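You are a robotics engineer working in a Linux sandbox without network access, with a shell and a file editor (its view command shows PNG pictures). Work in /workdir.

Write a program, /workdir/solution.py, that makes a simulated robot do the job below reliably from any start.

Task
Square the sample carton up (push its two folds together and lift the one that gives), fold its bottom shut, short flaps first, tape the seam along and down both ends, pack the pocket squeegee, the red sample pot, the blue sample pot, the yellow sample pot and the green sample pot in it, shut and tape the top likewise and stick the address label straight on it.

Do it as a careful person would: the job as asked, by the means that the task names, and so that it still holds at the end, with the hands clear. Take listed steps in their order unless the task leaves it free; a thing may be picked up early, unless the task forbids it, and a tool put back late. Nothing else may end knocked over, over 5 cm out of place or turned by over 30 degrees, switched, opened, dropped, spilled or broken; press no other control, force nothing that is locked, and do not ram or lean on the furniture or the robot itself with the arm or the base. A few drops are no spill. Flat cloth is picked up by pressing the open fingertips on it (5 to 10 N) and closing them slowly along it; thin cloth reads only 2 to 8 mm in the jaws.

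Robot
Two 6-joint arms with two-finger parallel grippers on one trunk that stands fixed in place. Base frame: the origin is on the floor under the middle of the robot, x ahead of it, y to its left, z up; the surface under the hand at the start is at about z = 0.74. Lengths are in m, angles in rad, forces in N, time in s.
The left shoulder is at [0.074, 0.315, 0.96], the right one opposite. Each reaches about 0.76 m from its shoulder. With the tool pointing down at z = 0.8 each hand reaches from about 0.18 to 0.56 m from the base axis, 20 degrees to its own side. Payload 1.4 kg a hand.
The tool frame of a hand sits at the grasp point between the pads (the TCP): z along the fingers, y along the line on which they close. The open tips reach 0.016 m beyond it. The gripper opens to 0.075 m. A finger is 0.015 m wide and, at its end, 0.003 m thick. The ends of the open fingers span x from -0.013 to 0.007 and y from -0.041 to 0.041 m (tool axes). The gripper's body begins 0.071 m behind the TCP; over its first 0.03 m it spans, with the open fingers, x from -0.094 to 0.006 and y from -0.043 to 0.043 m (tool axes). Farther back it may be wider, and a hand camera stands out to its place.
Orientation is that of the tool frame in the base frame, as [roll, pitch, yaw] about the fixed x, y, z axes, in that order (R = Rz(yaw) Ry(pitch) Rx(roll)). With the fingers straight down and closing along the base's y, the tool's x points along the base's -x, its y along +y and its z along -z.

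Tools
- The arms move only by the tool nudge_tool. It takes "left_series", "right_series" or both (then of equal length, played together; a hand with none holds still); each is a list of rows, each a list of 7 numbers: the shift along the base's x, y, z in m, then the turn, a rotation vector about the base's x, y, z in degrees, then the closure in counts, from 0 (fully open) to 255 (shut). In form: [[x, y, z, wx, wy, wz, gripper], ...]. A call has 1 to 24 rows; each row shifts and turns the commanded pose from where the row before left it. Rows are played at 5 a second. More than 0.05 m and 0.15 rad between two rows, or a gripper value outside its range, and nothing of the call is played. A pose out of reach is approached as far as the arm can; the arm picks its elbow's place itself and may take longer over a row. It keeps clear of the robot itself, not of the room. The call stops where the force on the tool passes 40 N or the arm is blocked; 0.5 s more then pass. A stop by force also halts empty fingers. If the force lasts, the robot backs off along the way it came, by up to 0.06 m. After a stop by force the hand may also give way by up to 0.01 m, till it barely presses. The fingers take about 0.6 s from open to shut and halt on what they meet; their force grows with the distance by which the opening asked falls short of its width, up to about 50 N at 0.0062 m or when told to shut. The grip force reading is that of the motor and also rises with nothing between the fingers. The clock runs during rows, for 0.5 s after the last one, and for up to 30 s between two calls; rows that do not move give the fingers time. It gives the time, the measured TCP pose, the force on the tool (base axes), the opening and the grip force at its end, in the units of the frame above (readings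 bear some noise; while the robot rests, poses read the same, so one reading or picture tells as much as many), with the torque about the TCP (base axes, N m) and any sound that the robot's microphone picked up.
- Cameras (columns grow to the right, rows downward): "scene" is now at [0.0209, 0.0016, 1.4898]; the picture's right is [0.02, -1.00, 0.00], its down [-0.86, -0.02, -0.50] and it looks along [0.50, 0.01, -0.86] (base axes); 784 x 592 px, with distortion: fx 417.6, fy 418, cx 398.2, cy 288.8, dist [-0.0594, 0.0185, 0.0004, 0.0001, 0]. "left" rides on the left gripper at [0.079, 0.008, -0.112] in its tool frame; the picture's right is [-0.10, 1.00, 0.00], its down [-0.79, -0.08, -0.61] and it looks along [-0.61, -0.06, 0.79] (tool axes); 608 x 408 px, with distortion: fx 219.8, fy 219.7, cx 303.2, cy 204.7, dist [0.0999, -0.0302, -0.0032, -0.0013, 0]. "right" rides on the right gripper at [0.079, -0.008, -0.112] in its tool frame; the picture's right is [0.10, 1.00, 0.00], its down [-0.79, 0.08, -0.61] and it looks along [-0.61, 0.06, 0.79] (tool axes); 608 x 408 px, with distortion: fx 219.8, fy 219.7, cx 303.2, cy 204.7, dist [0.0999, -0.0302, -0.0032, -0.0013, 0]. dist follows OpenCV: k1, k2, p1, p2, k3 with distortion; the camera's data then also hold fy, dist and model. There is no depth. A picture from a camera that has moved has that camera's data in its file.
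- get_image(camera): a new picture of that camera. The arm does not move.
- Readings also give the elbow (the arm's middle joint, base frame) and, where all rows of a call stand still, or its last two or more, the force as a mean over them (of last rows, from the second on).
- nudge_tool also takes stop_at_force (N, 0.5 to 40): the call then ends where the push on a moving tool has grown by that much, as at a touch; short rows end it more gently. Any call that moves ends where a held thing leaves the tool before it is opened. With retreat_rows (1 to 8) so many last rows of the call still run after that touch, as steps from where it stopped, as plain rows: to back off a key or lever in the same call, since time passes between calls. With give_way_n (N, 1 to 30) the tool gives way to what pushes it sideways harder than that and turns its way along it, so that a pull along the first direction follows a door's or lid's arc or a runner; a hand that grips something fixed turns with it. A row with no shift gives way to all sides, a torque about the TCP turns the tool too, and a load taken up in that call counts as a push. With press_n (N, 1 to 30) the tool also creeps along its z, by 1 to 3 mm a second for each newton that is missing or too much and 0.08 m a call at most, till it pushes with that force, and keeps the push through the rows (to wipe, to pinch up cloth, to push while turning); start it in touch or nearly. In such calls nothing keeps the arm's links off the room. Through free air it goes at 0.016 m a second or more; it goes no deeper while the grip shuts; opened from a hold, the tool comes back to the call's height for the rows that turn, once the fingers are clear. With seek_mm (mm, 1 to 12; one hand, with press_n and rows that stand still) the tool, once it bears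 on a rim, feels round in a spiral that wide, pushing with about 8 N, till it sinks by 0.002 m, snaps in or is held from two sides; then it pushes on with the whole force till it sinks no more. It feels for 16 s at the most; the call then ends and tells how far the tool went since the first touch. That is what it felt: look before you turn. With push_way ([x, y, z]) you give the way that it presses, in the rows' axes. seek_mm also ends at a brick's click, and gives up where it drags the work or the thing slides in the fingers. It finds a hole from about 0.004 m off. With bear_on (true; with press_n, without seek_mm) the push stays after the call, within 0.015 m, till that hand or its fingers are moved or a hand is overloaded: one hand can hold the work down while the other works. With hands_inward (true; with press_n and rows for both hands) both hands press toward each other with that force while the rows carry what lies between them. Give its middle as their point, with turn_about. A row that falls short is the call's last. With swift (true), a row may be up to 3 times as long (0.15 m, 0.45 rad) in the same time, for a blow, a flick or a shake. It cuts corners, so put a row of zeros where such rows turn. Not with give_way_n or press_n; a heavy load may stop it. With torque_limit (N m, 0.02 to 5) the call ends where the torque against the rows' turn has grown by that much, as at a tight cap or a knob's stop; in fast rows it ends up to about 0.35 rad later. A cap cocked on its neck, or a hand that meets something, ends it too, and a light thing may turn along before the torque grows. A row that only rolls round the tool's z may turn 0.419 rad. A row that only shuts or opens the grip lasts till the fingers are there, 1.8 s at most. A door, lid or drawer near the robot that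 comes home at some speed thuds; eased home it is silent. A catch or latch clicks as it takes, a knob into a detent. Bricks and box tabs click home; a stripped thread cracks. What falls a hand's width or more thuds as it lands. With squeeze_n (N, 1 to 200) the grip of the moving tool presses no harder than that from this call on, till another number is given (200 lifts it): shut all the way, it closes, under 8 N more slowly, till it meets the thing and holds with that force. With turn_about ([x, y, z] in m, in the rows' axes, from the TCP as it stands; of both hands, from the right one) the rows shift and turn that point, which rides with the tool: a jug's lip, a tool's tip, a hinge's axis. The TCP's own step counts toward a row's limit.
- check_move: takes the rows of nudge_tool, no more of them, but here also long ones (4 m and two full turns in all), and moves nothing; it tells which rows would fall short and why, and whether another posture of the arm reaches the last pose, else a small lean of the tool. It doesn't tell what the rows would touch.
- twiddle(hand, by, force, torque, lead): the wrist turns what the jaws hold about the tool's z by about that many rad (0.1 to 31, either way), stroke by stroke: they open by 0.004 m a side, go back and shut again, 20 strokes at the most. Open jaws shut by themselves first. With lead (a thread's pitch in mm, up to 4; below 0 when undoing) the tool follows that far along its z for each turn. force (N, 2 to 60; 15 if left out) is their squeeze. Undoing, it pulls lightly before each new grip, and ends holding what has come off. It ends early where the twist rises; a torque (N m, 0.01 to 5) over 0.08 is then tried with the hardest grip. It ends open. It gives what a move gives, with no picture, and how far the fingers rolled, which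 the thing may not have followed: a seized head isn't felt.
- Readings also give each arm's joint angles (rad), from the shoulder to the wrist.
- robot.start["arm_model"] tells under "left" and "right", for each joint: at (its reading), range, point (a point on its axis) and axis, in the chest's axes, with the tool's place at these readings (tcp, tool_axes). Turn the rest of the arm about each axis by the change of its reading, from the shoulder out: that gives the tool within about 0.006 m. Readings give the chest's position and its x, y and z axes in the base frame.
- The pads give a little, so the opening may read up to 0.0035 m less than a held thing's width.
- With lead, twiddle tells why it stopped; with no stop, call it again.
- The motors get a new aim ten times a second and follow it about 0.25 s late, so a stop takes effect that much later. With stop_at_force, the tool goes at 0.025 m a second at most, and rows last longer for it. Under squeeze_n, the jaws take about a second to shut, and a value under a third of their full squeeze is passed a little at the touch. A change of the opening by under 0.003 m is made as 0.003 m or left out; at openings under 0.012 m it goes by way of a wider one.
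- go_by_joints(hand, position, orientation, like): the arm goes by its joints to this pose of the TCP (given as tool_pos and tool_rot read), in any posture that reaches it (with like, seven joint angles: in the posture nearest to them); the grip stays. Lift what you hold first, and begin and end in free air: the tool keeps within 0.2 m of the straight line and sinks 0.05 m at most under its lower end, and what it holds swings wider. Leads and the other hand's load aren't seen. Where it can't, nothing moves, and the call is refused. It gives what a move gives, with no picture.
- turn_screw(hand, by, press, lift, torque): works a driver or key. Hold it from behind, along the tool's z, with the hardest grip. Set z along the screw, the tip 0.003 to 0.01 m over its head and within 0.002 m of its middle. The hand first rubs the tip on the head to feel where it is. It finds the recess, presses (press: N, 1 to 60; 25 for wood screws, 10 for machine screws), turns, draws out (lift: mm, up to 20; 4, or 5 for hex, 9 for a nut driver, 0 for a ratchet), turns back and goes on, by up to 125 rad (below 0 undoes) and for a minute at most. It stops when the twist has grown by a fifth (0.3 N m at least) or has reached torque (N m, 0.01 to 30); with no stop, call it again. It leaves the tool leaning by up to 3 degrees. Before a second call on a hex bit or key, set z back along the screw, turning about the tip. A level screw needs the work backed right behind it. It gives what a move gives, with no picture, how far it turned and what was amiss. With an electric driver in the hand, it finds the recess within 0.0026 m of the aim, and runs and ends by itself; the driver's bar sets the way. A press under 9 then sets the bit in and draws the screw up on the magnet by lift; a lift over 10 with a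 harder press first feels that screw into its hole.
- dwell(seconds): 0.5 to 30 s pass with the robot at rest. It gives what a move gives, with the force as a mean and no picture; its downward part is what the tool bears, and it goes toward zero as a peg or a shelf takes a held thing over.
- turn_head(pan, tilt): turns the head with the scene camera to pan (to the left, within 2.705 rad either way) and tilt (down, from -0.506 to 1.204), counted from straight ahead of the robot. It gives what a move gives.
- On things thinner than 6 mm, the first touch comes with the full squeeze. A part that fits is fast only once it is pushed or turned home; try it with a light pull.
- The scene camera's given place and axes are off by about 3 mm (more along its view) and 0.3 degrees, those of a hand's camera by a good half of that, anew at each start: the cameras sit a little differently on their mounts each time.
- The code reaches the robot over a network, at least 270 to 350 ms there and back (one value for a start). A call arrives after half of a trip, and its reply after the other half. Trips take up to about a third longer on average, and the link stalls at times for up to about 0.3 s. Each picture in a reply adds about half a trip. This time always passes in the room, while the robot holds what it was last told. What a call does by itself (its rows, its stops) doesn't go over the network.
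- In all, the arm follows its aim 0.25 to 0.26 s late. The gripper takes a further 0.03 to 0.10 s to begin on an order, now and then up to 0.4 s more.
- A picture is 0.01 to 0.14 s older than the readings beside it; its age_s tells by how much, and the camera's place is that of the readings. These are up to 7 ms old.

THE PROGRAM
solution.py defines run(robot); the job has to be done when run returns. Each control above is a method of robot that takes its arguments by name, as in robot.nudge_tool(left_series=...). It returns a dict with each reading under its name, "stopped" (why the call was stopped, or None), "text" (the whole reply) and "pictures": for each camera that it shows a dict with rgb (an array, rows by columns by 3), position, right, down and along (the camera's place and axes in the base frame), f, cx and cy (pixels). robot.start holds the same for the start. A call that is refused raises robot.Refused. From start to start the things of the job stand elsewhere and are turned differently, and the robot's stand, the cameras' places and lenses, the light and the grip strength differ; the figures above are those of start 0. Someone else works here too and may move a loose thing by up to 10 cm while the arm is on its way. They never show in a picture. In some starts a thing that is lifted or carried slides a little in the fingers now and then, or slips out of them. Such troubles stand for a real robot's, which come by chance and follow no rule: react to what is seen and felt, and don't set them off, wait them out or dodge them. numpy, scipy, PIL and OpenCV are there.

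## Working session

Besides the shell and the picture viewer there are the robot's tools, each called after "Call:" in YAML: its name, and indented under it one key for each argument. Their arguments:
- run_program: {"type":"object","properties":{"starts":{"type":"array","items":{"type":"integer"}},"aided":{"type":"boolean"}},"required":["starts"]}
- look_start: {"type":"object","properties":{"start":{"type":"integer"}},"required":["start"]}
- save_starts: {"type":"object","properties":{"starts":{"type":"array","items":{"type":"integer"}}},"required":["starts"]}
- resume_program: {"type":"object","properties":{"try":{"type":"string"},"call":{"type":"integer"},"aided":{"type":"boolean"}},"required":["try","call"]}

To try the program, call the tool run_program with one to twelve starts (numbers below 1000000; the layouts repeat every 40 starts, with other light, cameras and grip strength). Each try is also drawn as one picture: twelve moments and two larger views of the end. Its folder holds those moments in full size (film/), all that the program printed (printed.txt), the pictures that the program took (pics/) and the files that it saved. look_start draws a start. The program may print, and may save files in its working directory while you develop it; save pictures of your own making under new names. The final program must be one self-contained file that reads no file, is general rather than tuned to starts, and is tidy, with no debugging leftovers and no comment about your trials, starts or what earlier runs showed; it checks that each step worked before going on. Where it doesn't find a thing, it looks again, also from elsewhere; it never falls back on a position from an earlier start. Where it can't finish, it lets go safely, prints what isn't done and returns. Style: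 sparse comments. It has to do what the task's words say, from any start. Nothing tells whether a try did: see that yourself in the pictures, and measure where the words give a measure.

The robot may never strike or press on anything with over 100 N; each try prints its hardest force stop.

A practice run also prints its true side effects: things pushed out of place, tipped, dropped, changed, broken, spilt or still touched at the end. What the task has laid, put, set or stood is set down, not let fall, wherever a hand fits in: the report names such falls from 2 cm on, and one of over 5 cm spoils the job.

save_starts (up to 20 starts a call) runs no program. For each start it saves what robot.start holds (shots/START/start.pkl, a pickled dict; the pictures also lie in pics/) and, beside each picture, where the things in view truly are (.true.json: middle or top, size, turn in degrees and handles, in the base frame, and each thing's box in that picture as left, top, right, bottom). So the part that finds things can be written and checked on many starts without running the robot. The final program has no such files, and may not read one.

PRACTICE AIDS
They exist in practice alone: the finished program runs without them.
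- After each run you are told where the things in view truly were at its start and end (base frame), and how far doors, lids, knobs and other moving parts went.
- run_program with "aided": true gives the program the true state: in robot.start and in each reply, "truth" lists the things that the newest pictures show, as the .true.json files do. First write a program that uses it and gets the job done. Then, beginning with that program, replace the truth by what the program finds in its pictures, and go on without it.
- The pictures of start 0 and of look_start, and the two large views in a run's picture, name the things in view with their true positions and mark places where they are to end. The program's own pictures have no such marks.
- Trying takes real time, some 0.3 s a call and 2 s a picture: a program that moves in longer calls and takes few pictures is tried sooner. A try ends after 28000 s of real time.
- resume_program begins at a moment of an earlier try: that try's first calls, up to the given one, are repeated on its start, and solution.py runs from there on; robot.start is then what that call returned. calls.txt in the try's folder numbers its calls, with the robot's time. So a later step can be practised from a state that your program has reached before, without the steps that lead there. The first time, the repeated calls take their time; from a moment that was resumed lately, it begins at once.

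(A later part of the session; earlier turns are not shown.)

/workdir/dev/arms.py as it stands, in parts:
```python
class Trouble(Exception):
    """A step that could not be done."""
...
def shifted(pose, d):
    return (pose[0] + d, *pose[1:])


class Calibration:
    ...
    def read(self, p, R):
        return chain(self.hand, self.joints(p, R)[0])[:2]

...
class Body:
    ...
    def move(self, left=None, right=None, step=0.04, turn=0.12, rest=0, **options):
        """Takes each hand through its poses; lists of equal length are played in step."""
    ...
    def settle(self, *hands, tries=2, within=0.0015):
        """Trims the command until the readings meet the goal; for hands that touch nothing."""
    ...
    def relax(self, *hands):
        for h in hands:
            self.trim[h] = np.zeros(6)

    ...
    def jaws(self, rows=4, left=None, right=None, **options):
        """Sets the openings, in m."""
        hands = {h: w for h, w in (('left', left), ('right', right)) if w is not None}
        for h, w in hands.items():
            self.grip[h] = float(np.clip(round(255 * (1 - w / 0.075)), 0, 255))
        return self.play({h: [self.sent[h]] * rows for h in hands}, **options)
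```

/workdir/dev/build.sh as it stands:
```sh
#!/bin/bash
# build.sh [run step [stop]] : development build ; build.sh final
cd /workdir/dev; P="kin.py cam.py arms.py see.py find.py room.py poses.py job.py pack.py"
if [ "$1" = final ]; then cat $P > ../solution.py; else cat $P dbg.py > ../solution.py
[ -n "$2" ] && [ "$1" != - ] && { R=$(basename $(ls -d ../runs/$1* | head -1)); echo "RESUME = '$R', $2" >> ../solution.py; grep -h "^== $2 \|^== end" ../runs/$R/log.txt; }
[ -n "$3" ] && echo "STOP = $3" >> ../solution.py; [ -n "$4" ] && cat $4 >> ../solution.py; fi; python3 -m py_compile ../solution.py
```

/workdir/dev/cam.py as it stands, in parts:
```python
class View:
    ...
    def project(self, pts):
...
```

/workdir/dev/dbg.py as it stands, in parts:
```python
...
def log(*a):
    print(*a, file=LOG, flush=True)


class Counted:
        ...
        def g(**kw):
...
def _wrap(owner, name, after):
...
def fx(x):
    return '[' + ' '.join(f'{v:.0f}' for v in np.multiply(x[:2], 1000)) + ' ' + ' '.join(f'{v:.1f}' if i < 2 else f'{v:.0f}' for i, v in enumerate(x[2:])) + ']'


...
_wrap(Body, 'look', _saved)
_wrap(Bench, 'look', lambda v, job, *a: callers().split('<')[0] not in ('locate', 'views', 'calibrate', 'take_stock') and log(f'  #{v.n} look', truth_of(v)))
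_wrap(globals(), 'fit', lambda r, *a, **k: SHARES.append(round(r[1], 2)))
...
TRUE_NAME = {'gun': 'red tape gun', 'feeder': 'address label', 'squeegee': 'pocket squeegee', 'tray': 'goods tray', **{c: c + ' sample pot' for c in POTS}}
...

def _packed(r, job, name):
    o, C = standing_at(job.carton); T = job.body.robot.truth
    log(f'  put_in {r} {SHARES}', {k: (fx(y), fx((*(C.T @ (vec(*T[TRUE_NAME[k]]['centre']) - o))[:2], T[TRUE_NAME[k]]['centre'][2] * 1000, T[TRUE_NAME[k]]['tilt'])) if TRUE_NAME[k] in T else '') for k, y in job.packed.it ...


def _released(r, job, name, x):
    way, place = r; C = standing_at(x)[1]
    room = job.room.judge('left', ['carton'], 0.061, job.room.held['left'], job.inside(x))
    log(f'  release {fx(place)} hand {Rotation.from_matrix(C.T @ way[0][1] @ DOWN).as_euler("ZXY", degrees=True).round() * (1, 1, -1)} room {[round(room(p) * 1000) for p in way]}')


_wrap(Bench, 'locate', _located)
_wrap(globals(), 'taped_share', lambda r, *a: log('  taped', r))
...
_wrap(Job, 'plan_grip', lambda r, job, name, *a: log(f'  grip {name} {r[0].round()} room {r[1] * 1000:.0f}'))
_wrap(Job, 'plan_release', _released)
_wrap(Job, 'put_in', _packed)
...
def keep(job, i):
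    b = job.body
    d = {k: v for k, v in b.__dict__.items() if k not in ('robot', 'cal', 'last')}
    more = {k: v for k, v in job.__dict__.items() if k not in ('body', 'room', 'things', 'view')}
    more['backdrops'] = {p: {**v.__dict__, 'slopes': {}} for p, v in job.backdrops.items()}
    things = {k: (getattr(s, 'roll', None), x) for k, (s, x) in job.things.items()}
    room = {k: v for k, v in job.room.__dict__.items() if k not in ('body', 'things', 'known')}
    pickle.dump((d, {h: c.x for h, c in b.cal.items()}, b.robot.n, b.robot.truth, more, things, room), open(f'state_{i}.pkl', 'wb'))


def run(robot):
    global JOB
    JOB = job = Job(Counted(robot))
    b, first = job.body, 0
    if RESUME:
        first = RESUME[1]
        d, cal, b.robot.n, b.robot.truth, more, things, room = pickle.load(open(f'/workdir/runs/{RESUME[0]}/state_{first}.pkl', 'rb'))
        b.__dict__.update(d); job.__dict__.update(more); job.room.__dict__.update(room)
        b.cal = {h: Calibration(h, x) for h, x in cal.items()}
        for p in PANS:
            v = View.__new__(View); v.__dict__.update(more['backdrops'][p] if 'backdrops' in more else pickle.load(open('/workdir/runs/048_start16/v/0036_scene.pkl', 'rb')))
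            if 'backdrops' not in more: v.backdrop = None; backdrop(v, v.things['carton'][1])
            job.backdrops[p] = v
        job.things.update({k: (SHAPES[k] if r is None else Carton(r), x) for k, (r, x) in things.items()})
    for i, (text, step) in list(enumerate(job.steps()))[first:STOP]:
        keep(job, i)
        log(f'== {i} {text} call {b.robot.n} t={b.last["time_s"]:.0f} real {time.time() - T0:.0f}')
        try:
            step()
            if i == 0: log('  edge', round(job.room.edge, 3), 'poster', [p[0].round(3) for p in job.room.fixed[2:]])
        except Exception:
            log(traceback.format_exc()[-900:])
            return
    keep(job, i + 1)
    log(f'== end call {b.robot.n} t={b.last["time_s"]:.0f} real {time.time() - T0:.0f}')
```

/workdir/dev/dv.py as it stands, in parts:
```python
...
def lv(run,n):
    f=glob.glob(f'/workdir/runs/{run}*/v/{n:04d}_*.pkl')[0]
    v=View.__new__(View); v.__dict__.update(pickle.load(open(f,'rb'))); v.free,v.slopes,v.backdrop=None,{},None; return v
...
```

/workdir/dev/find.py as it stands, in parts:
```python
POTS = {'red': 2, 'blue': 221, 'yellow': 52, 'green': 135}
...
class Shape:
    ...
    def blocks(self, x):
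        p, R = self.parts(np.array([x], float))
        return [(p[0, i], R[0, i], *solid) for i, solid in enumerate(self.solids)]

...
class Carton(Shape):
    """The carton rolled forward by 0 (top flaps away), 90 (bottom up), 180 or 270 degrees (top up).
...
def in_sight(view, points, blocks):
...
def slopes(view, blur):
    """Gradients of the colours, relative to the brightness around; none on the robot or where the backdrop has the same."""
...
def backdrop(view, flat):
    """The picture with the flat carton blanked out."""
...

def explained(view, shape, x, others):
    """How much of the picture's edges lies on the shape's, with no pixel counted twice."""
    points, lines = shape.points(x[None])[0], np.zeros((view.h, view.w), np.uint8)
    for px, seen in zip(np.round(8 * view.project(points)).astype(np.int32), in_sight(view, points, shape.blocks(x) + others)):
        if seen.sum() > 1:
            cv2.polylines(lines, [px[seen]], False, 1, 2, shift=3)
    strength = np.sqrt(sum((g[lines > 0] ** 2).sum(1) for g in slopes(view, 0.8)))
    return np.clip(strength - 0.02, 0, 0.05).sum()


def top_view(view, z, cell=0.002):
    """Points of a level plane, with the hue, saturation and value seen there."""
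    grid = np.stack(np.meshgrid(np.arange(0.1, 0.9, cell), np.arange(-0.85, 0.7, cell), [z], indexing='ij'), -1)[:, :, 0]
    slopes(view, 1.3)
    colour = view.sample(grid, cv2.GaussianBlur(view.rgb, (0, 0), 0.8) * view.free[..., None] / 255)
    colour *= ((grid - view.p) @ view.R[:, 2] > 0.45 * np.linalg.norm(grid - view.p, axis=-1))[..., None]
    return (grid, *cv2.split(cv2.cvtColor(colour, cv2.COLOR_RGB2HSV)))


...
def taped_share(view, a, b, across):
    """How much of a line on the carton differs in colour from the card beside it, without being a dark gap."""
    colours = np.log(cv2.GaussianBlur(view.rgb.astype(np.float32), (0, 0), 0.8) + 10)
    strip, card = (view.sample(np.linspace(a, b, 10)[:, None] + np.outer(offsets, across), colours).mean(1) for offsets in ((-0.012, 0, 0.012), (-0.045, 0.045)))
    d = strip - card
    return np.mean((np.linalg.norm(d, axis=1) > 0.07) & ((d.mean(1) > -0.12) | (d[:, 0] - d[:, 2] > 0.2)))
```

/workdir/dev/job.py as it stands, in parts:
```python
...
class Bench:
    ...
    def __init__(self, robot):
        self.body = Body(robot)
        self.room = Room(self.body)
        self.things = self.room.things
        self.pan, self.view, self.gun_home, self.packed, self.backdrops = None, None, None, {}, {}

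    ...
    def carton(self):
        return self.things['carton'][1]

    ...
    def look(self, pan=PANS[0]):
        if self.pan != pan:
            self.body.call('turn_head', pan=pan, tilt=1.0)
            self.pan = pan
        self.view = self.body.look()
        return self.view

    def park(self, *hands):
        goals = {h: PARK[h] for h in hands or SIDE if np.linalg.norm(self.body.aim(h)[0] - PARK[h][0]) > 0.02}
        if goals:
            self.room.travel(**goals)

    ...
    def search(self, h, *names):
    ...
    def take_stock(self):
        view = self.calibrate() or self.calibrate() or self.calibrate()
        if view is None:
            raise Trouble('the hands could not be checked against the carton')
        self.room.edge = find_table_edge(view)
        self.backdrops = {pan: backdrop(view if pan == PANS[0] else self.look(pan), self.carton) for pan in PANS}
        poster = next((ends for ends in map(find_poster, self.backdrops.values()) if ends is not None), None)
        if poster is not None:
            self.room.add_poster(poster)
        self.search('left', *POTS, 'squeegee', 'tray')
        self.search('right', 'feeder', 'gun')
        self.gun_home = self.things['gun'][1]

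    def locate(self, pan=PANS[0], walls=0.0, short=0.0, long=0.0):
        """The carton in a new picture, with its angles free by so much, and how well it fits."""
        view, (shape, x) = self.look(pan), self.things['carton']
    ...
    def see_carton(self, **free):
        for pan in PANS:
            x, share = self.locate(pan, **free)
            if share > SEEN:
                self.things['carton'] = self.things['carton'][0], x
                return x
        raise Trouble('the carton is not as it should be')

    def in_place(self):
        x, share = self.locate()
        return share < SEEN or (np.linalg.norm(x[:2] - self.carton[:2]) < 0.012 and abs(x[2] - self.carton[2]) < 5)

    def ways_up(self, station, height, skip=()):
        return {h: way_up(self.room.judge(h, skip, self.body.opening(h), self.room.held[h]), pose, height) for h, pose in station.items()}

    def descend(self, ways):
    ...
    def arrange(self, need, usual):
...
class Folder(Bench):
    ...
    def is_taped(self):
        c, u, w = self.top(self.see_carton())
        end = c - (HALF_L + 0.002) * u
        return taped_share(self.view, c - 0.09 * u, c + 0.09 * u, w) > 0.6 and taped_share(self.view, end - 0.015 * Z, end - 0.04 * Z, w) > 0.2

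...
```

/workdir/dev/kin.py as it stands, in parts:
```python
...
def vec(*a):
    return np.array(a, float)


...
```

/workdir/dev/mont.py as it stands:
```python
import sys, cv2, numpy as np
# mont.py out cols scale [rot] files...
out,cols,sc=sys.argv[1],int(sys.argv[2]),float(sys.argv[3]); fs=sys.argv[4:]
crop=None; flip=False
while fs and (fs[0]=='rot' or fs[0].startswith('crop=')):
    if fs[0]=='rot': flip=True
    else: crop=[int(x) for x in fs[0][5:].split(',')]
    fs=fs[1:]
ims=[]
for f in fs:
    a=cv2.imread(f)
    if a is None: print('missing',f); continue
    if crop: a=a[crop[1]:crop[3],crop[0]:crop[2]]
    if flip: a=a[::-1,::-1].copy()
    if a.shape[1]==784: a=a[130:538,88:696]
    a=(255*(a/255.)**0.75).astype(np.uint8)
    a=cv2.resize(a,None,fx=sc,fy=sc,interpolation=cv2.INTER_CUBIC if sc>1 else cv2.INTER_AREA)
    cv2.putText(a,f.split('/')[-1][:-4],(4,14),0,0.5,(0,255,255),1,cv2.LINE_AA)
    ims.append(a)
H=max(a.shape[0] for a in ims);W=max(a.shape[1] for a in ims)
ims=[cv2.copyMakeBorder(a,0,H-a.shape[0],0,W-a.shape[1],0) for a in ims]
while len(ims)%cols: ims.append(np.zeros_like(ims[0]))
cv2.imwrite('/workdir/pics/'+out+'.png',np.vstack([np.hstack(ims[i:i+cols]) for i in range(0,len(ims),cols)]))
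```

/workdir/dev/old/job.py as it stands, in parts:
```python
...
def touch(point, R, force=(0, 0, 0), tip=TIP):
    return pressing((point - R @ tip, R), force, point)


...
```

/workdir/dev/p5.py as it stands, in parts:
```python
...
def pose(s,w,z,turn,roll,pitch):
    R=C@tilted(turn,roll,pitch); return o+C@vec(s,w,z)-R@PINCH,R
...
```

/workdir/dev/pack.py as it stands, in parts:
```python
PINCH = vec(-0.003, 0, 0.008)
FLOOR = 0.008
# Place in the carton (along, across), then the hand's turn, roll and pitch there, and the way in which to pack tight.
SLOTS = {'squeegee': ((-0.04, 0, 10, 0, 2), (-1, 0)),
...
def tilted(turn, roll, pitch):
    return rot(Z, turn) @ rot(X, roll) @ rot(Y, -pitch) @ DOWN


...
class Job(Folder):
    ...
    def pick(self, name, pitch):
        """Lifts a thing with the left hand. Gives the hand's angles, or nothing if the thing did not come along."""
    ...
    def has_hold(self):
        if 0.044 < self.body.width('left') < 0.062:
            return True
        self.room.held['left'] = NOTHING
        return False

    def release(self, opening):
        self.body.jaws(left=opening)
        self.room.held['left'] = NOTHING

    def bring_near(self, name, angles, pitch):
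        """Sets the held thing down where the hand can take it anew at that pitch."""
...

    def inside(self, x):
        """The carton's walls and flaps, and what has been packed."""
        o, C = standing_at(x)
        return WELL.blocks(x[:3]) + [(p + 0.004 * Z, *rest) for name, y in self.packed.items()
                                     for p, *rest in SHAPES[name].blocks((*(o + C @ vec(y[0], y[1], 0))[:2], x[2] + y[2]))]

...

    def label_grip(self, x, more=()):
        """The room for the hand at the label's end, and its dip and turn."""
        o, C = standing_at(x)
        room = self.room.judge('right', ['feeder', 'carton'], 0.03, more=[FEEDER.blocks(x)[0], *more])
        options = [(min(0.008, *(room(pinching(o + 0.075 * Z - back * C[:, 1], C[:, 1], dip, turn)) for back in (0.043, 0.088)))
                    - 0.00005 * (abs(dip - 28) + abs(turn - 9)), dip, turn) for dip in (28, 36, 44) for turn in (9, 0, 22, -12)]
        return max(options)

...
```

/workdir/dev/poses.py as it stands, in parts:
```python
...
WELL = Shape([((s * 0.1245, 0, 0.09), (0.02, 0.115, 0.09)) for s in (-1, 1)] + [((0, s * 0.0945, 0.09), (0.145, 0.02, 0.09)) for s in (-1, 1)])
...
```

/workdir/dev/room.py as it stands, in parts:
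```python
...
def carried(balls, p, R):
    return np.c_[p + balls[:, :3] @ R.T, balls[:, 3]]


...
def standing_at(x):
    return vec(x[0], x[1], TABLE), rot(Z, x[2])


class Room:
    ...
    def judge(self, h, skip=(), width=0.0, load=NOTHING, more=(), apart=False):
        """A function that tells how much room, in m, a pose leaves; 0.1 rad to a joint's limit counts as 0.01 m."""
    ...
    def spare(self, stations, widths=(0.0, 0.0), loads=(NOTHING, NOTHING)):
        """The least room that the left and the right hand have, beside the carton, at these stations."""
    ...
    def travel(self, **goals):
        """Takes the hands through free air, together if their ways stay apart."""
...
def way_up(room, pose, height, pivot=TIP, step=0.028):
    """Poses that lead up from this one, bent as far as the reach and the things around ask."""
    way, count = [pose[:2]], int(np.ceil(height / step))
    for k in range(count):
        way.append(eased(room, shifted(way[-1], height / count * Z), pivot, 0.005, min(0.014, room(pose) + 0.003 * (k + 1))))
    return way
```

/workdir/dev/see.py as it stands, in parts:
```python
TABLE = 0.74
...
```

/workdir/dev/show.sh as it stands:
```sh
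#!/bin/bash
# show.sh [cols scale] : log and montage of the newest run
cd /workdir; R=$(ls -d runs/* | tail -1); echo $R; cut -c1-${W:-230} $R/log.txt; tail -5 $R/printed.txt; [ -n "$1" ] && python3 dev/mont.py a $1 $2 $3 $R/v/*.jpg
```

```bash
cd /workdir/dev; export OMP_NUM_THREADS=1 OPENBLAS_NUM_THREADS=1; python3 - <<'E'
s=open('find.py').read()
a=s.index("def explained("); b=s.index("def top_view(")
s=s[:a]+'''def edge_pixels(view, shape, x, others):
    points, lines = shape.points(x[None])[0], np.zeros((view.h, view.w), np.uint8)
    for px, seen in zip(np.round(8 * view.project(points)).astype(np.int32), in_sight(view, points, shape.blocks(x) + others)):
        if seen.sum() > 1:
            cv2.polylines(lines, [px[seen]], False, 1, 2, shift=3)
    return lines > 0


def explained(view, shape, x, others):
    """How much of the picture's edges lies on the shape's, with no pixel counted twice."""
    lines = edge_pixels(view, shape, x, others)
    strength = np.sqrt(sum((g[lines] ** 2).sum(1) for g in slopes(view, 0.8)))
    return np.clip(strength - 0.02, 0, 0.05).sum()


def still_there(before, view, shape, x):
    """The share of a shape's edges in an earlier picture that shows again where the robot does not hide it."""
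    old, new = np.array(slopes(before, 1.3)), np.array(slopes(view, 1.3))
    lines = edge_pixels(before, shape, x, []) & (view.free > 0)
    return (old * new)[:, lines].sum() / ((old * old)[:, lines].sum() + 1e-9)


'''+s[b:]
open('find.py','w').write(s)
E
cat > f16.py <<'E'
from dv import *
bd=lv('048',36); backdrop(bd,bd.things['carton'][1])
for r0,a,r1,b in (('061',527,'061',540),('061',542,'061',544),('061',480,'061',491),('061',440,'061',469),('061',440,'061',491),('061',480,'061',544),('061',503,'061',544),('060',298,'060',301),('058',210,'058',212),('058',239,'058',242),('058',271,'060',301)):
    try: A,B=lv(r0,a),lv(r1,b)
    except Exception: print('no',a,b); continue
    A.backdrop=B.backdrop=bd
    r,x=(lv(r0,b) if r0==r1 and b-a<30 else A).things['carton']
    if (a,b) in ((440,491),(480,544),(503,544)): x=vec(*{440:(.386,-.002,-74.3),480:(.396,.004,-69.3),503:(.399,-.003,-67.2)}[a],89,0,0,0,0); r=270
    print(a,b,round(still_there(A,B,Carton(r),x),2))
E
python3 f16.py
```

```text
527 540 0.96
542 544 0.97
480 491 1.0
440 469 1.01
440 491 0.24
480 544 0.19
503 544 0.39
298 301 0.96
210 212 0.98
239 242 0.97
271 301 -0.03
```

```bash
cd /workdir/dev; export OMP_NUM_THREADS=1 OPENBLAS_NUM_THREADS=1; python3 - <<'E'
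s=open('job.py').read()
a=s.index("    def in_place(self):"); b=s.index("    def ways_up(")
s=s[:a]+'''    def in_place(self):
        pan, before = self.seen
        view = self.look(pan)
        view.backdrop = before.backdrop
        return still_there(before, view, *self.things['carton']) > 0.72

'''+s[b:]
s=s.replace("""                self.things['carton'] = self.things['carton'][0], x
                return x""","""                self.things['carton'], self.seen = (self.things['carton'][0], x), (pan, self.view)
                return x""")
s=s.replace("""        self.gun_home = self.things['gun'][1]
""","""        self.gun_home = self.things['gun'][1]
        self.park()
        self.see_carton()
""")
s=s.replace("self.pan, self.view, self.gun_home, self.packed, self.backdrops = None, None, None, {}, {}","self.pan = self.view = self.seen = self.gun_home = None\n        self.packed, self.backdrops = [], {}")
s=s.replace("taped_share(self.view,","taped_share(self.seen[1],")
open('job.py','w').write(s)

s=open('pack.py').read()
a=s.index("# Place in the carton"); b=s.index("LABEL = ")
s=s[:a]+'''# The hand's pitch in taking each thing, and its stations along the carton's floor: along, across, turn, roll, pitch.
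# The hand just fits between the flaps. The red pot sweeps the squeegee to the left end.
SLOTS = {'squeegee': (7, [(0.016, 0, 10, 8, 11)]),
         'red': (6, [(0.06, 0, 0, 0, 30), (0.045, 0, 0, 0, 21), (0.03, 0, 0, 0, 12), (0.011, 0, 0, 0, 3), (0.013, 0.034, 0, 16, 4)]),
         'blue': (6, [(0.045, -0.034, -2, -18, 21), (0.03, -0.034, 0, -17, 13), (0.013, -0.034, 0, -16, 4)]),
         'yellow': (42, [(0.08, 0.034, 12, 14, 45)]), 'green': (42, [(0.08, -0.034, -12, -14, 45)])}
'''+s[b:]
a=s.index("    def inside(self, x):"); b=s.index("    def label_grip(")
s=s[:a]+'''    def floor_stations(self, name, x):
        o, C = standing_at(x)
        poses = []
        for along, across, *angles in SLOTS[name][1]:
            R = C @ tilted(*angles)
            balls = carried(self.room.held['left'], np.zeros(3), R)
            p = o + C @ vec(along, across, 0) - R @ PINCH
            poses.append((vec(p[0], p[1], TABLE + FLOOR - (balls[:, 2] - balls[:, 3]).min()), R))
        return poses

    def way_out(self, x, pose):
        """Poses that lead up out of the carton: straight past the things in it, then as the flaps leave room."""
        room = self.room.judge('left', ['carton'], 0.062, self.room.held['left'], WELL.blocks(x[:3]))
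        return [pose, shifted(pose, 0.025 * Z)] + way_up(room, shifted(pose, 0.05 * Z), 0.14, PINCH, 0.02)

    def lower_in(self, name):
        """Brings the held thing down to the carton's floor. Gives its stations there, or nothing if the way is blocked."""
        body = self.body
        floor = self.floor_stations(name, self.carton)
        way = self.way_out(self.carton, shifted(floor[0], 0.004 * Z))
        self.room.travel(left=way[-1])
        if not self.has_hold() or not self.in_place():
            return None
        body.settle('left')
        for k in (5, 3, 2, 1, 0):
            body.move(left=way[k:][-2::-1] if k == 5 else way[k:k + 1], step=0.012)
            if body.pose('left')[0][2] - way[k][0][2] > 0.011 or not self.has_hold():
                body.relax('left')
                body.move(left=way[k + 1:], step=0.025)
                return None
            if k > 1:
                body.settle('left', tries=1)
        return floor

    def put_in(self, name):
        body = self.body
        for _ in range(4):
            floor = self.lower_in(name)
            if floor:
                body.move(left=[shifted(pose, 0.003 * Z) for pose in floor] + floor[-1:], step=0.006, turn=0.05, rest=2)
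                self.release(0.062)
                body.move(left=self.way_out(self.carton, floor[-1])[1:], step=0.02)
                self.packed.append(name)
                body.look('left')
            self.park('left')
            self.see_carton()
            if floor or not self.has_hold():
                return bool(floor)
        raise Trouble(f'the {name} does not go into the carton')

    def packing_room(self, x):
        o, C = standing_at(x)
        poses = [touch(o + C @ vec(s, w, height), C @ tilted(0, 470 * w, pitch))
                 for s, w, height, pitch in ((0.016, 0, 0.012, 11), (0.012, 0, 0.1, 3), (0.013, 0.034, 0.09, 4), (0.013, -0.034, 0.09, 4), (0.08, 0, 0.03, 45))]
        return self.room.spare([{'left': pose} for pose in poses])

    def pack(self, name):
        pitch = SLOTS[name][0]
        self.arrange(self.packing_room, (0.36, -0.04, -62))
        for _ in range(6):
            angles = self.pick(name, pitch)
            if angles is None:
                self.search('left', name)
            elif abs(angles[2] - pitch) > 11 or abs(angles[1]) > 8:
                if not self.bring_near(name, angles, pitch):
                    self.search('left', name)
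            elif self.put_in(name):
                return self.body.jaws(left=0, rows=1, squeeze_n=200)
            else:
                self.search('left', name)
        raise Trouble(f'the {name} could not be packed')

'''+s[b:]
open('pack.py','w').write(s)
s=open('dbg.py').read()
a=s.index("def _packed("); b=s.index("_wrap(Bench, 'locate'")
s=s[:a]+'''def _packed(r, job, name):
    o, C = standing_at(job.carton); T = job.body.robot.truth
    log(f'  put_in {r}', {k[0]: fx((*(C.T @ (vec(*T[TRUE_NAME[k]]['centre']) - o))[:2], T[TRUE_NAME[k]]['centre'][2] * 1000, T[TRUE_NAME[k]]['tilt'], (T[TRUE_NAME[k]]['yaw'] - job.carton[2]) * (k not in POTS))) for k in job.packed if TRUE_NAME[k] in T})


def _released(way, job, x, pose):
    room = job.room.judge('left', ['carton'], 0.061, job.room.held['left'], WELL.blocks(x[:3]))
    log(f'  way room {[round(room(p) * 1000) for p in way]}')


'''+s[b:]
s=s.replace("_wrap(Job, 'plan_release', _released)","_wrap(Job, 'way_out', _released)\n_wrap(Job, 'lower_in', lambda r, job, n: r or log(f'  #{job.body.robot.n} lower_in failed'))\n_wrap(globals(), 'still_there', lambda r, *a: r < .88 and log(f'  #{JOB.body.robot.n} still_there {r:.2f}'))")
s=s.replace("('body', 'room', 'things', 'view')}","('body', 'room', 'things', 'view', 'seen')}")
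s=s.replace("""for k, (r, x) in things.items()})
""","""for k, (r, x) in things.items()})
        job.packed = list(job.packed); job.see_carton()
""")
s=s.replace("not in ('locate', 'views', 'calibrate', 'take_stock')","not in ('locate', 'views', 'calibrate', 'take_stock', 'in_place')")
open('dbg.py','w').write(s)
E
./build.sh 060 8 13
```

```text
== end call 429 t=965 real 416
```

Call:
resume_program:
  try: "060_start16"
  call: 429
  aided: true

```text
start 16: the program ran to its end; ended at 1244 s after 148 calls; force stops 0; side effects: sample blue is still touched; picture: runs/062_start16/film.png
truly, at the start (base frame, m): sample carton middle [0.407, -0.03, 0.742], turned -85.0 degrees; pocket squeegee middle [0.456, 0.258, 0.755], turned 105.0 degrees; sample carton inside top [0.363, -0.034, 0.818], turned -85.0 degrees; red sample pot middle [0.387, 0.2, 0.765], turned 90.0 degrees; blue sample pot middle [0.37, 0.285, 0.765], turned 99.0 degrees; yellow sample pot middle [0.304, 0.183, 0.765], turned 108.0 degrees; green sample pot middle [0.287, 0.268, 0.765], turned 117.0 degrees; address label middle [0.483, -0.394, 0.815], turned -91.0 degrees; sample carton front bottom flap middle [0.319, -0.038, 0.742], turned to 0.0 degrees (shut 90.0, open 0.0); sample carton left bottom flap middle [0.32, -0.007, 0.748], turned to 0.0 degrees (shut 90.0, open 0.0); sample carton back bottom flap middle [0.331, -0.187, 0.751], turned to 0.0 degrees (shut 90.0, open 0.0); goods tray middle [0.379, 0.243, 0.746], turned 102.0 degrees; sample carton left wall middle [0.405, 0.0, 0.748], turned to 2.0 degrees (shut 90.0, open 0.0); sample carton back wall middle [0.419, -0.18, 0.751], turned to 178.0 degrees (shut 90.0, open 0.0); sample carton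 left top flap middle [0.49, 0.006, 0.748], turned to 0.0 degrees (shut 90.0, open 0.0); sample carton front top flap middle [0.496, -0.023, 0.742], turned to 0.0 degrees (shut 90.0, open 0.0)
truly, at the end (base frame, m): sample carton middle [0.432, -0.007, 0.792], turned -73.0 degrees; pocket squeegee middle [0.342, 0.026, 0.758], turned -71.0 degrees; sample carton inside top [0.358, -0.029, 0.748], turned -73.0 degrees; red sample pot middle [0.406, -0.023, 0.766], turned 29.0 degrees; blue sample pot middle [0.283, 0.526, 0.972], turned 142.0 degrees; yellow sample pot middle [0.304, 0.183, 0.765], turned 108.0 degrees; green sample pot middle [0.287, 0.268, 0.765], turned 117.0 degrees; address label middle [0.483, -0.394, 0.815], turned -91.0 degrees; red tape gun middle [0.415, -0.554, 0.769], turned 14.0 degrees; label feeder middle [0.509, -0.394, 0.777], turned -91.0 degrees; goods tray middle [0.379, 0.243, 0.746], turned 102.0 degrees; sample carton right top flap middle [0.39, -0.135, 0.877], turned to -1.3 degrees (shut 90.0, open 0.0)
truly, parts that move: sample carton front bottom flap turns from 90 (shut) to 0 (open) degrees: 0 at the start, 0 to 90.2 on the way, 90.1 at the end; sample carton left bottom flap turns from 90 (shut) to 0 (open) degrees: 0 at the start, 0 to 90 on the way, 89.9 at the end; sample carton back bottom flap turns from 90 (shut) to 0 (open) degrees: 0 at the start, 0 to 0 on the way, 0 at the end; sample carton left wall turns from 90 (shut) to 0 (open) degrees: 2 at the start, 2 to 87.6 on the way, 87.6 at the end; sample carton back wall turns from 90 (shut) to 0 (open) degrees: 178 at the start, 92.4 to 178 on the way, 92.4 at the end; sample carton left top flap turns from 90 (shut) to 0 (open) degrees: 0 at the start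, -1.5 to 1.2 on the way, -1.4 at the end; sample carton front top flap turns from 90 (shut) to 0 (open) degrees: 0 at the start, 0 to 0.7 on the way, 0.4 at the end; sample carton right top flap turns from 90 (shut) to 0 (open) degrees: -0 at the start, -7.2 to -0 on the way, -1.3 at the end
```

```bash
cd /workdir/dev; W=260 ./show.sh; ls $(ls -d ../runs/* | tail -1)/v | tr '\n' ' '
```

```text
runs/062_start16
  #430 see_carton [415 -61 -90.7 88.7 0 0 0 0] 0.73  | T rw=88
== 8 pack the squeegee call 430 t=965 real 3
  #442 see_carton [366 -21 -78.2 88.7 0 0 0 0] 0.74  | T 
  arranged [366 -21 -78.2] need 28 stand 29
  grip squeegee [102.  13.   0.] room 5
  #451 hover squeegee [450 259 104.2] err [-6 1 -0.8] [0.97]
  grip squeegee [17.  0.  7.] room 21
  #468 hover squeegee [331 376 20.6] err [-6 2 0.6] [0.91]
  way room [-3, -3, -1, 10, 11, 15, 22, 31, 38, 37, 29]
  way room [-3, -3, -2, 8, 10, 14, 20, 29, 38, 39, 31]
  #484 see_carton [364 -19 -78.1 88.7 0 0 0 0] 0.68  | T 
  put_in True {'s': '[-15 -2 758.0 0.0 9]'}
== 9 pack the red pot call 485 t=1068 real 87
  arranged [364 -19 -78.1] need 30 stand 28
  grip red [-10.   0.   6.] room 18
  #493 hover red [382 201 0.0] err [-5 1 -0.0] [1.0]
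  way room [7, 7, 7, 10, 13, 14, 14, 14, 15, 26, 42]
  way room [4, 5, 6, 9, 12, 15, 15, 16, 28, 25, 16]
  #512 see_carton [366 -23 -77.0 88.7 0 0 0 0] 0.70  | T 
  put_in True {'s': '[-60 -1 758.0 0.0 2]', 'r': '[5 44 766.0 5.0 0]'}
== 10 pack the blue pot call 513 t=1121 real 135
  arranged [366 -23 -77.0] need 28 stand 29
  grip blue [-10.   0.   6.] room 16
  #521 hover blue [364 286 0.0] err [-6 1 -0.0] [0.99]
  way room [4, 4, 5, 9, 12, 15, 15, 15, 16, 16, 16]
  #534 lower_in failed
  #536 see_carton [365 -28 -75.8 88.7 0 0 0 0] 0.65  | T 
  way room [4, 4, 5, 9, 12, 15, 15, 15, 16, 24, 15]
  #548 lower_in failed
  #550 see_carton [363 -34 -75.1 88.7 0 0 0 0] 0.64  | T 
  way room [4, 4, 5, 9, 12, 14, 14, 14, 15, 22, 16]
  #562 lower_in failed
  #564 see_carton [363 -32 -74.9 88.7 0 0 0 0] 0.65  | T 
  way room [4, 4, 5, 9, 12, 14, 14, 14, 15, 23, 15]
  #575 lower_in failed
  #577 see_carton [362 -36 -74.2 88.7 0 0 0 0] 0.63  | T 
Traceback (most recent call last):
  File "solution.py", line 2396, in run
    step()
    ~~~~^^
  File "solution.py", line 2206, in <lambda>
    + [(f'pack the {name}' + ' pot' * (name in POTS), lambda name=name: self.pack(name)) for name in SLOTS]
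                                                                        ~~~~~~~~~^^^^^^
  File "solution.py", line 2119, in pack
    elif self.put_in(name):
         ~~~~~~~~~~~^^^^^^
  File "solution.py", line 2280, in _g
    r = f(*a, **k)
  File "solution.py", line 2101, in put_in
    raise Trouble(f'the {name} does not go into the carton')
<run_path>.Trouble: the blue does not go into the carton

0430_scene.pkl 0433_scene.pkl 0442_scene.pkl 0445_left.pkl 0463_left.pkl 0472_scene.pkl 0482_left.pkl 0484_scene.pkl 0488_left.pkl 0497_scene.pkl 0510_left.pkl 0512_scene.pkl 0516_left.pkl 0525_scene.pkl 0536_scene.pkl 0538_scene.pkl 0550_scene.pkl 0552_scene.pkl 0564_scene.pkl 0566_scene.pkl 0577_scene.pkl 
```

```bash
cd /workdir/dev; ls; wc -l *.py | tail -30; cat build.sh; cat tr.sh; cat show.sh
```

```text
arms.py
both.py
build.sh
c1.py
cam.py
dbg.py
dv.py
f1.py
f10.py
f11.py
f12.py
f13.py
f14.py
f15.py
f16.py
f2.py
f3.py
f4.pkl
f4.py
f5.py
f6.py
f7.py
f8.py
f9.py
find.py
job.py
k1.py
k2.py
k3.py
k4.py
k5.py
kin.py
lay.py
mont.py
old
ov.py
p1.py
p2.py
p3.py
p4.py
p5.py
pack.py
parts.txt
poses.py
room.py
see.py
show.sh
tr.sh
zoom.py
    15 f2.py
    28 f3.py
     8 f4.py
     8 f5.py
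    12 f6.py
    11 f7.py
     5 f8.py
    10 f9.py
   326 find.py
   631 job.py
    12 k1.py
    16 k2.py
    22 k3.py
    13 k4.py
    10 k5.py
   103 kin.py
    11 lay.py
    23 mont.py
     9 ov.py
    32 p1.py
    22 p2.py
    18 p3.py
     9 p4.py
    10 p5.py
   270 pack.py
   182 poses.py
   188 room.py
   247 see.py
    10 zoom.py
  2859 total
#!/bin/bash
# build.sh [run step [stop]] : development build ; build.sh final
cd /workdir/dev; P="kin.py cam.py arms.py see.py find.py room.py poses.py job.py pack.py"
if [ "$1" = final ]; then cat $P > ../solution.py; else cat $P dbg.py > ../solution.py
[ -n "$2" ] && [ "$1" != - ] && { R=$(basename $(ls -d ../runs/$1* | head -1)); echo "RESUME = '$R', $2" >> ../solution.py; grep -h "^== $2 \|^== end" ../runs/$R/log.txt; }
[ -n "$3" ] && echo "STOP = $3" >> ../solution.py; [ -n "$4" ] && cat $4 >> ../solution.py; fi; python3 -m py_compile ../solution.py
#!/bin/bash
# tr.sh first last [run] : trace lines
R=$(ls -d /workdir/runs/$3* | tail -1); awk -v a=$1 -v b=$2 '{n=substr($1,2)+0} n>=a&&n<=b' $R/trace.txt | grep -v "turn_head" | cut -d' ' -f1,4- | sed 's/<[a-z_<]*//; s/\[ */[/g; s/  */ /g' | cut -c1-170
#!/bin/bash
# show.sh [cols scale] : log and montage of the newest run
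cd /workdir; R=$(ls -d runs/* | tail -1); echo $R; cut -c1-${W:-230} $R/log.txt; tail -5 $R/printed.txt; [ -n "$1" ] && python3 dev/mont.py a $1 $2 $3 $R/v/*.jpg
```

```bash
cd /workdir/dev; cat pack.py
```

```text
PINCH = vec(-0.003, 0, 0.008)
FLOOR = 0.008
# The hand's pitch in taking each thing, and its stations along the carton's floor: along, across, turn, roll, pitch.
# The hand just fits between the flaps. The red pot sweeps the squeegee to the left end.
SLOTS = {'squeegee': (7, [(0.016, 0, 10, 8, 11)]),
         'red': (6, [(0.06, 0, 0, 0, 30), (0.045, 0, 0, 0, 21), (0.03, 0, 0, 0, 12), (0.011, 0, 0, 0, 3), (0.013, 0.034, 0, 16, 4)]),
         'blue': (6, [(0.045, -0.034, -2, -18, 21), (0.03, -0.034, 0, -17, 13), (0.013, -0.034, 0, -16, 4)]),
         'yellow': (42, [(0.08, 0.034, 12, 14, 45)]), 'green': (42, [(0.08, -0.034, -12, -14, 45)])}
LABEL = Shape([((0, 0, 0.1063), (0.057, 0.038, 0.0003))])


def tilted(turn, roll, pitch):
    return rot(Z, turn) @ rot(X, roll) @ rot(Y, -pitch) @ DOWN


def aligned(name, x, turn):
    """The thing's place with the turn that it takes on between jaws of that turn."""
    return vec(x[0], x[1], turn if name in POTS else turn + (x[2] - turn + 90) // 180 * 180)


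def gripping(name, x, turn, roll, pitch):
    o, C = standing_at(x)
    R = tilted(turn, roll, pitch)
    if name in POTS:
        return o + 0.037 * Z - R @ PINCH, R
    ahead = C[:, 0] * np.sign(C[:, 0] @ rot(Z, turn)[:, 0])
    return o + 0.033 * ahead + (0.016 + 0.03 * abs(R[2, 1])) * Z - R @ PINCH, R


def beads_of(name, x):
    return carried(POT_BEADS if name in POTS else SQUEEGEE_BEADS, *standing_at(x))


class Job(Folder):
    """Packs and labels the carton."""

    def plan_grip(self, name, x, pitch):
        """The hand's turn, roll and pitch for a thing, as near to that pitch as there is room, and that room."""
        room = self.room.judge('left', [name], 0.068)

        def worth(d):
            askew = abs(aligned(name, x, d[0])[2] - x[2]) % 360 if name not in POTS else 0.0
            askew = min(askew, 360 - askew)
            return (min(room(gripping(name, x, *d)), 0.006) - 0.00002 * (abs(d[2] - pitch) + askew + 3 * abs(d[1]))
                    - 0.0005 * (max(0, abs(d[2] - pitch) - 12) / 8 + max(0, askew - 20) + max(0, abs(d[1]) - 15)))
        turns = range(-110, 111, 20) if name in POTS else (x[2] + 90) % 180 - 90 + vec(-180, 0, 180)
        radial = heading(-homeward('left', x))
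        starts = sorted(((t, 0, p) for t in turns for p in (pitch, pitch + 12, 30)), key=lambda d: 1e-6 * abs(d[0] - radial) - worth(d))
        best = max((climb(worth, d, (15, 5, 8), 90, 0.0059) for d in starts[:2]), key=worth)
        return best, room(gripping(name, x, *best))

    def pick(self, name, pitch):
        """Lifts a thing with the left hand. Gives the hand's angles, or nothing if the thing did not come along."""
        body, plans = self.body, []

        def grasp(x):
            plans.append(self.plan_grip(name, x, pitch)[0])
            return gripping(name, x, *plans[-1])
        pose = self.hover('left', name, grasp, 0.068)
        body.jaws(left=0, rows=7, squeeze_n=14)
        x = aligned(name, self.things.pop(name)[1], plans[-1][0])
        self.room.held['left'] = held_by(pose, beads_of(name, x))
        self.upright = pose[1].T @ rot(Z, x[2])
        self.rise(0.08, 'left', skip=['tray'])
        return plans[-1] if self.has_hold() else None

    def has_hold(self):
        if 0.044 < self.body.width('left') < 0.062:
            return True
        self.room.held['left'] = NOTHING
        return False

    def release(self, opening):
        self.body.jaws(left=opening)
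        self.room.held['left'] = NOTHING

    def bring_near(self, name, angles, pitch):
        """Sets the held thing down where the hand can take it anew at that pitch."""
        room, load, spots = self.room.judge('left', width=0.068), self.room.held['left'], []
        blocks = Blocks(self.room.blocks())
        for reach in np.arange(0.28, 0.5, 0.025):
            for turn in range(-50, 61, 6):
                x = vec(*vec(0.06, 0.3) + reach * rot(Z, turn)[:2, 0], turn)
                gaps = blocks.clearance(beads_of(name, x)) - 0.01, 0.3 * (x[0] - self.room.edge - 0.05)
                if min(gaps) > 0:
                    spots.append((min(*gaps, room(gripping(name, x, turn, *angles[1:])), room(gripping(name, x, turn, 0, pitch)), 0.015) - 0.00002 * abs(turn), x))
        if not spots:
            raise Trouble(f'no free place to take the {name} anew')
        x = max(spots, key=lambda spot: spot[0])[1]
        pose = shifted(gripping(name, x, x[2], *angles[1:]), -0.003 * Z)
        ways = self.ways_up({'left': pose}, 0.085)
        self.room.travel(left=ways['left'][-1])
        if self.has_hold():
            self.descend({'left': ways['left'][1:]})
            self.body.move(left=pose, step=0.008)
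            self.things[name] = SHAPES[name], vec(*(pose[0] + pose[1] @ load[:, :3].mean(0))[:2], heading((pose[1] @ self.upright)[:, 0]))
            self.release(0.068)
            self.rise(0.08, 'left', skip=[name])
            return True
        return False

    def floor_stations(self, name, x):
        o, C = standing_at(x)
        poses = []
        for along, across, *angles in SLOTS[name][1]:
            R = C @ tilted(*angles)
            balls = carried(self.room.held['left'], np.zeros(3), R)
            p = o + C @ vec(along, across, 0) - R @ PINCH
            poses.append((vec(p[0], p[1], TABLE + FLOOR - (balls[:, 2] - balls[:, 3]).min()), R))
        return poses

    def way_out(self, x, pose):
        """Poses that lead up out of the carton: straight past the things in it, then as the flaps leave room."""
        room = self.room.judge('left', ['carton'], 0.062, self.room.held['left'], WELL.blocks(x[:3]))
        return [pose, shifted(pose, 0.025 * Z)] + way_up(room, shifted(pose, 0.05 * Z), 0.14, PINCH, 0.02)

    def lower_in(self, name):
        """Brings the held thing down to the carton's floor. Gives its stations there, or nothing if the way is blocked."""
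        body = self.body
        floor = self.floor_stations(name, self.carton)
        way = self.way_out(self.carton, shifted(floor[0], 0.004 * Z))
        self.room.travel(left=way[-1])
        if not self.has_hold() or not self.in_place():
            return None
        body.settle('left')
        for k in (5, 3, 2, 1, 0):
            body.move(left=way[k:][-2::-1] if k == 5 else way[k:k + 1], step=0.012)
            if body.pose('left')[0][2] - way[k][0][2] > 0.011 or not self.has_hold():
                body.relax('left')
                body.move(left=way[k + 1:], step=0.025)
                return None
            if k > 1:
                body.settle('left', tries=1)
        return floor

    def put_in(self, name):
        body = self.body
        for _ in range(4):
            floor = self.lower_in(name)
            if floor:
                body.move(left=[shifted(pose, 0.003 * Z) for pose in floor] + floor[-1:], step=0.006, turn=0.05, rest=2)
                self.release(0.062)
                body.move(left=self.way_out(self.carton, floor[-1])[1:], step=0.02)
                self.packed.append(name)
                body.look('left')
            self.park('left')
            self.see_carton()
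            if floor or not self.has_hold():
                return bool(floor)
        raise Trouble(f'the {name} does not go into the carton')

    def packing_room(self, x):
        o, C = standing_at(x)
        poses = [touch(o + C @ vec(s, w, height), C @ tilted(0, 470 * w, pitch))
                 for s, w, height, pitch in ((0.016, 0, 0.012, 11), (0.012, 0, 0.1, 3), (0.013, 0.034, 0.09, 4), (0.013, -0.034, 0.09, 4), (0.08, 0, 0.03, 45))]
        return self.room.spare([{'left': pose} for pose in poses])

    def pack(self, name):
        pitch = SLOTS[name][0]
        self.arrange(self.packing_room, (0.36, -0.04, -62))
        for _ in range(6):
            angles = self.pick(name, pitch)
            if angles is None:
                self.search('left', name)
            elif abs(angles[2] - pitch) > 11 or abs(angles[1]) > 8:
                if not self.bring_near(name, angles, pitch):
                    self.search('left', name)
            elif self.put_in(name):
                return self.body.jaws(left=0, rows=1, squeeze_n=200)
            else:
                self.search('left', name)
        raise Trouble(f'the {name} could not be packed')

    def label_grip(self, x, more=()):
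        """The room for the hand at the label's end, and its dip and turn."""
        o, C = standing_at(x)
        room = self.room.judge('right', ['feeder', 'carton'], 0.03, more=[FEEDER.blocks(x)[0], *more])
        options = [(min(0.008, *(room(pinching(o + 0.075 * Z - back * C[:, 1], C[:, 1], dip, turn)) for back in (0.043, 0.088)))
                    - 0.00005 * (abs(dip - 28) + abs(turn - 9)), dip, turn) for dip in (28, 36, 44) for turn in (9, 0, 22, -12)]
        return max(options)

    def label_place(self, x):
        c, u, w = self.top(x)
        return c - 0.034 * w, u

    def labelling_room(self, x):
        middle, u = self.label_place(x)
        o, C = standing_at(self.things['feeder'][1])
        _, dip, turn = self.grip_for_label
        hand = np.concatenate(arm_beads('right', pinching(o + 0.075 * Z - 0.07 * C[:, 1], C[:, 1], dip, turn), 0.03))
        stations = [{'right': laying(middle, -u, 0.075, turn)}, {'right': shifted(laying(middle, -u, 0.008, turn), 0.03 * u)},
                    {h: on_label(h, middle, u, 0.05, 5) for h in SIDE}]
        return min(self.room.spare(stations, (0.045, 0.045)), Blocks(Carton(270).blocks(x)).clearance(hand) - 0.01)

    def peel(self):
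        body = self.body
        for _ in range(3):
            self.search('right', 'feeder')
            o, C = standing_at(self.things['feeder'][1])
            _, dip, turn = self.label_grip(self.things['feeder'][1], Carton(270).blocks(self.carton))
            along, end = C[:, 1], o + 0.075 * Z - 0.043 * C[:, 1]
            body.jaws(right=0.04, rows=1)
            ways = self.ways_up({'right': pinching(end - 0.03 * along, along, dip, turn)}, 0.08)
            self.room.travel(right=ways['right'][-1])
            self.descend(ways)
            body.move(right=pinching(end, along, dip, turn), step=0.01)
            body.settle('right')
            body.jaws(right=0)
            body.move(right=[pinching(end - back * along + up * Z, along, dip, turn) for back, up in ((0.012, 0.003), (0.03, 0.012), (0.045, 0.04), (0.045, 0.08))], step=0.006)
            body.move(right=pinching(end - 0.045 * along + 0.16 * Z, along, 30, turn), step=0.015)
            if self.holds_label():
                return turn
        raise Trouble('the label could not be peeled off')

    def holds_label(self):
        self.body.look('right')
        return True

    def label(self):
        body = self.body
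        self.grip_for_label = self.label_grip(self.things['feeder'][1])
        self.arrange(self.labelling_room, (0.41, -0.06, -90))
        turn = self.peel()
        p, R = pinching(np.zeros(3), X, 25, turn)
        self.room.held['right'] = held_by((p, R), np.concatenate([beads((0.02, y, -0.01), (0.075, y, -0.062), 0.012, 4) for y in (-0.03, 0, 0.03)]))

        def over(x):
            middle, u = self.label_place(x)
            return {'right': laying(middle, -u, 0.08, turn)}
        middle, u = self.label_place(self.begin(over, 0.04))
        body.move(right=[laying(middle, -u, height, turn) for height in (0.062, 0.045, 0.025, 0.008)], step=0.006)
        self.room.held['right'] = NOTHING
        body.jaws(left=0.045, rows=1)
        self.room.travel(left=on_label('left', middle, u, 0.02, 0, 0.07))
        body.move(left=on_label('left', middle, u, 0.02, 0, 0.015))
        body.settle('left')
        body.follow([{'left': on_label('left', middle, u, 0.02, force)} for force in (2, 5)], limit=4, yielding=['left'], step=0.008)
        body.jaws(right=0.012)
        body.move(right=[shifted(laying(middle, -u, 0.01, turn), 0.03 * u), shifted(laying(middle, -u, 0.05, turn), 0.035 * u)], step=0.008)
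        body.jaws(right=0.045, rows=1)
        body.move(right=[on_label('right', middle, u, 0.03, 0, 0.06), on_label('right', middle, u, 0.012, 0, 0.02)], step=0.025)
        body.settle('right')
        body.follow([{'left': on_label('left', middle, u, 0.02, 5), 'right': on_label('right', middle, u, 0.012, 5)}] +
                    [{h: on_label(h, middle, u, along, 5) for h in SIDE} for along in (0.025, 0.038, 0.052)], limit=4, yielding=SIDE, step=0.008)
        body.let_up(*SIDE)
        self.finish(0.06)

    def let_go(self):
        self.park()

    def steps(self):
        closing = [('fold the short {} flaps', self.fold_short), ('fold the long {} flaps', self.fold_long), ('tape the {}', self.tape)]
        return ([('look round', self.take_stock), ('square the carton', self.square_up), ('turn it bottom up', self.roll_over)]
                + [(text.format('bottom'), step) for text, step in closing] + [('lay it on its side', self.roll_over), ('stand it upright', self.roll_over)]
                + [(f'pack the {name}' + ' pot' * (name in POTS), lambda name=name: self.pack(name)) for name in SLOTS]
                + [(text.format('top'), step) for text, step in closing] + [('stick the label on', self.label)])


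def run(robot):
    job = Job(robot)
    steps = job.steps()
    for i, (_, step) in enumerate(steps):
        try:
            step()
        except (Trouble, robot.Refused) as trouble:
            job.let_go()
            print(f'Stopped, as {trouble}. Not done:', '; '.join(text for text, _ in steps[i:]))
            return
```

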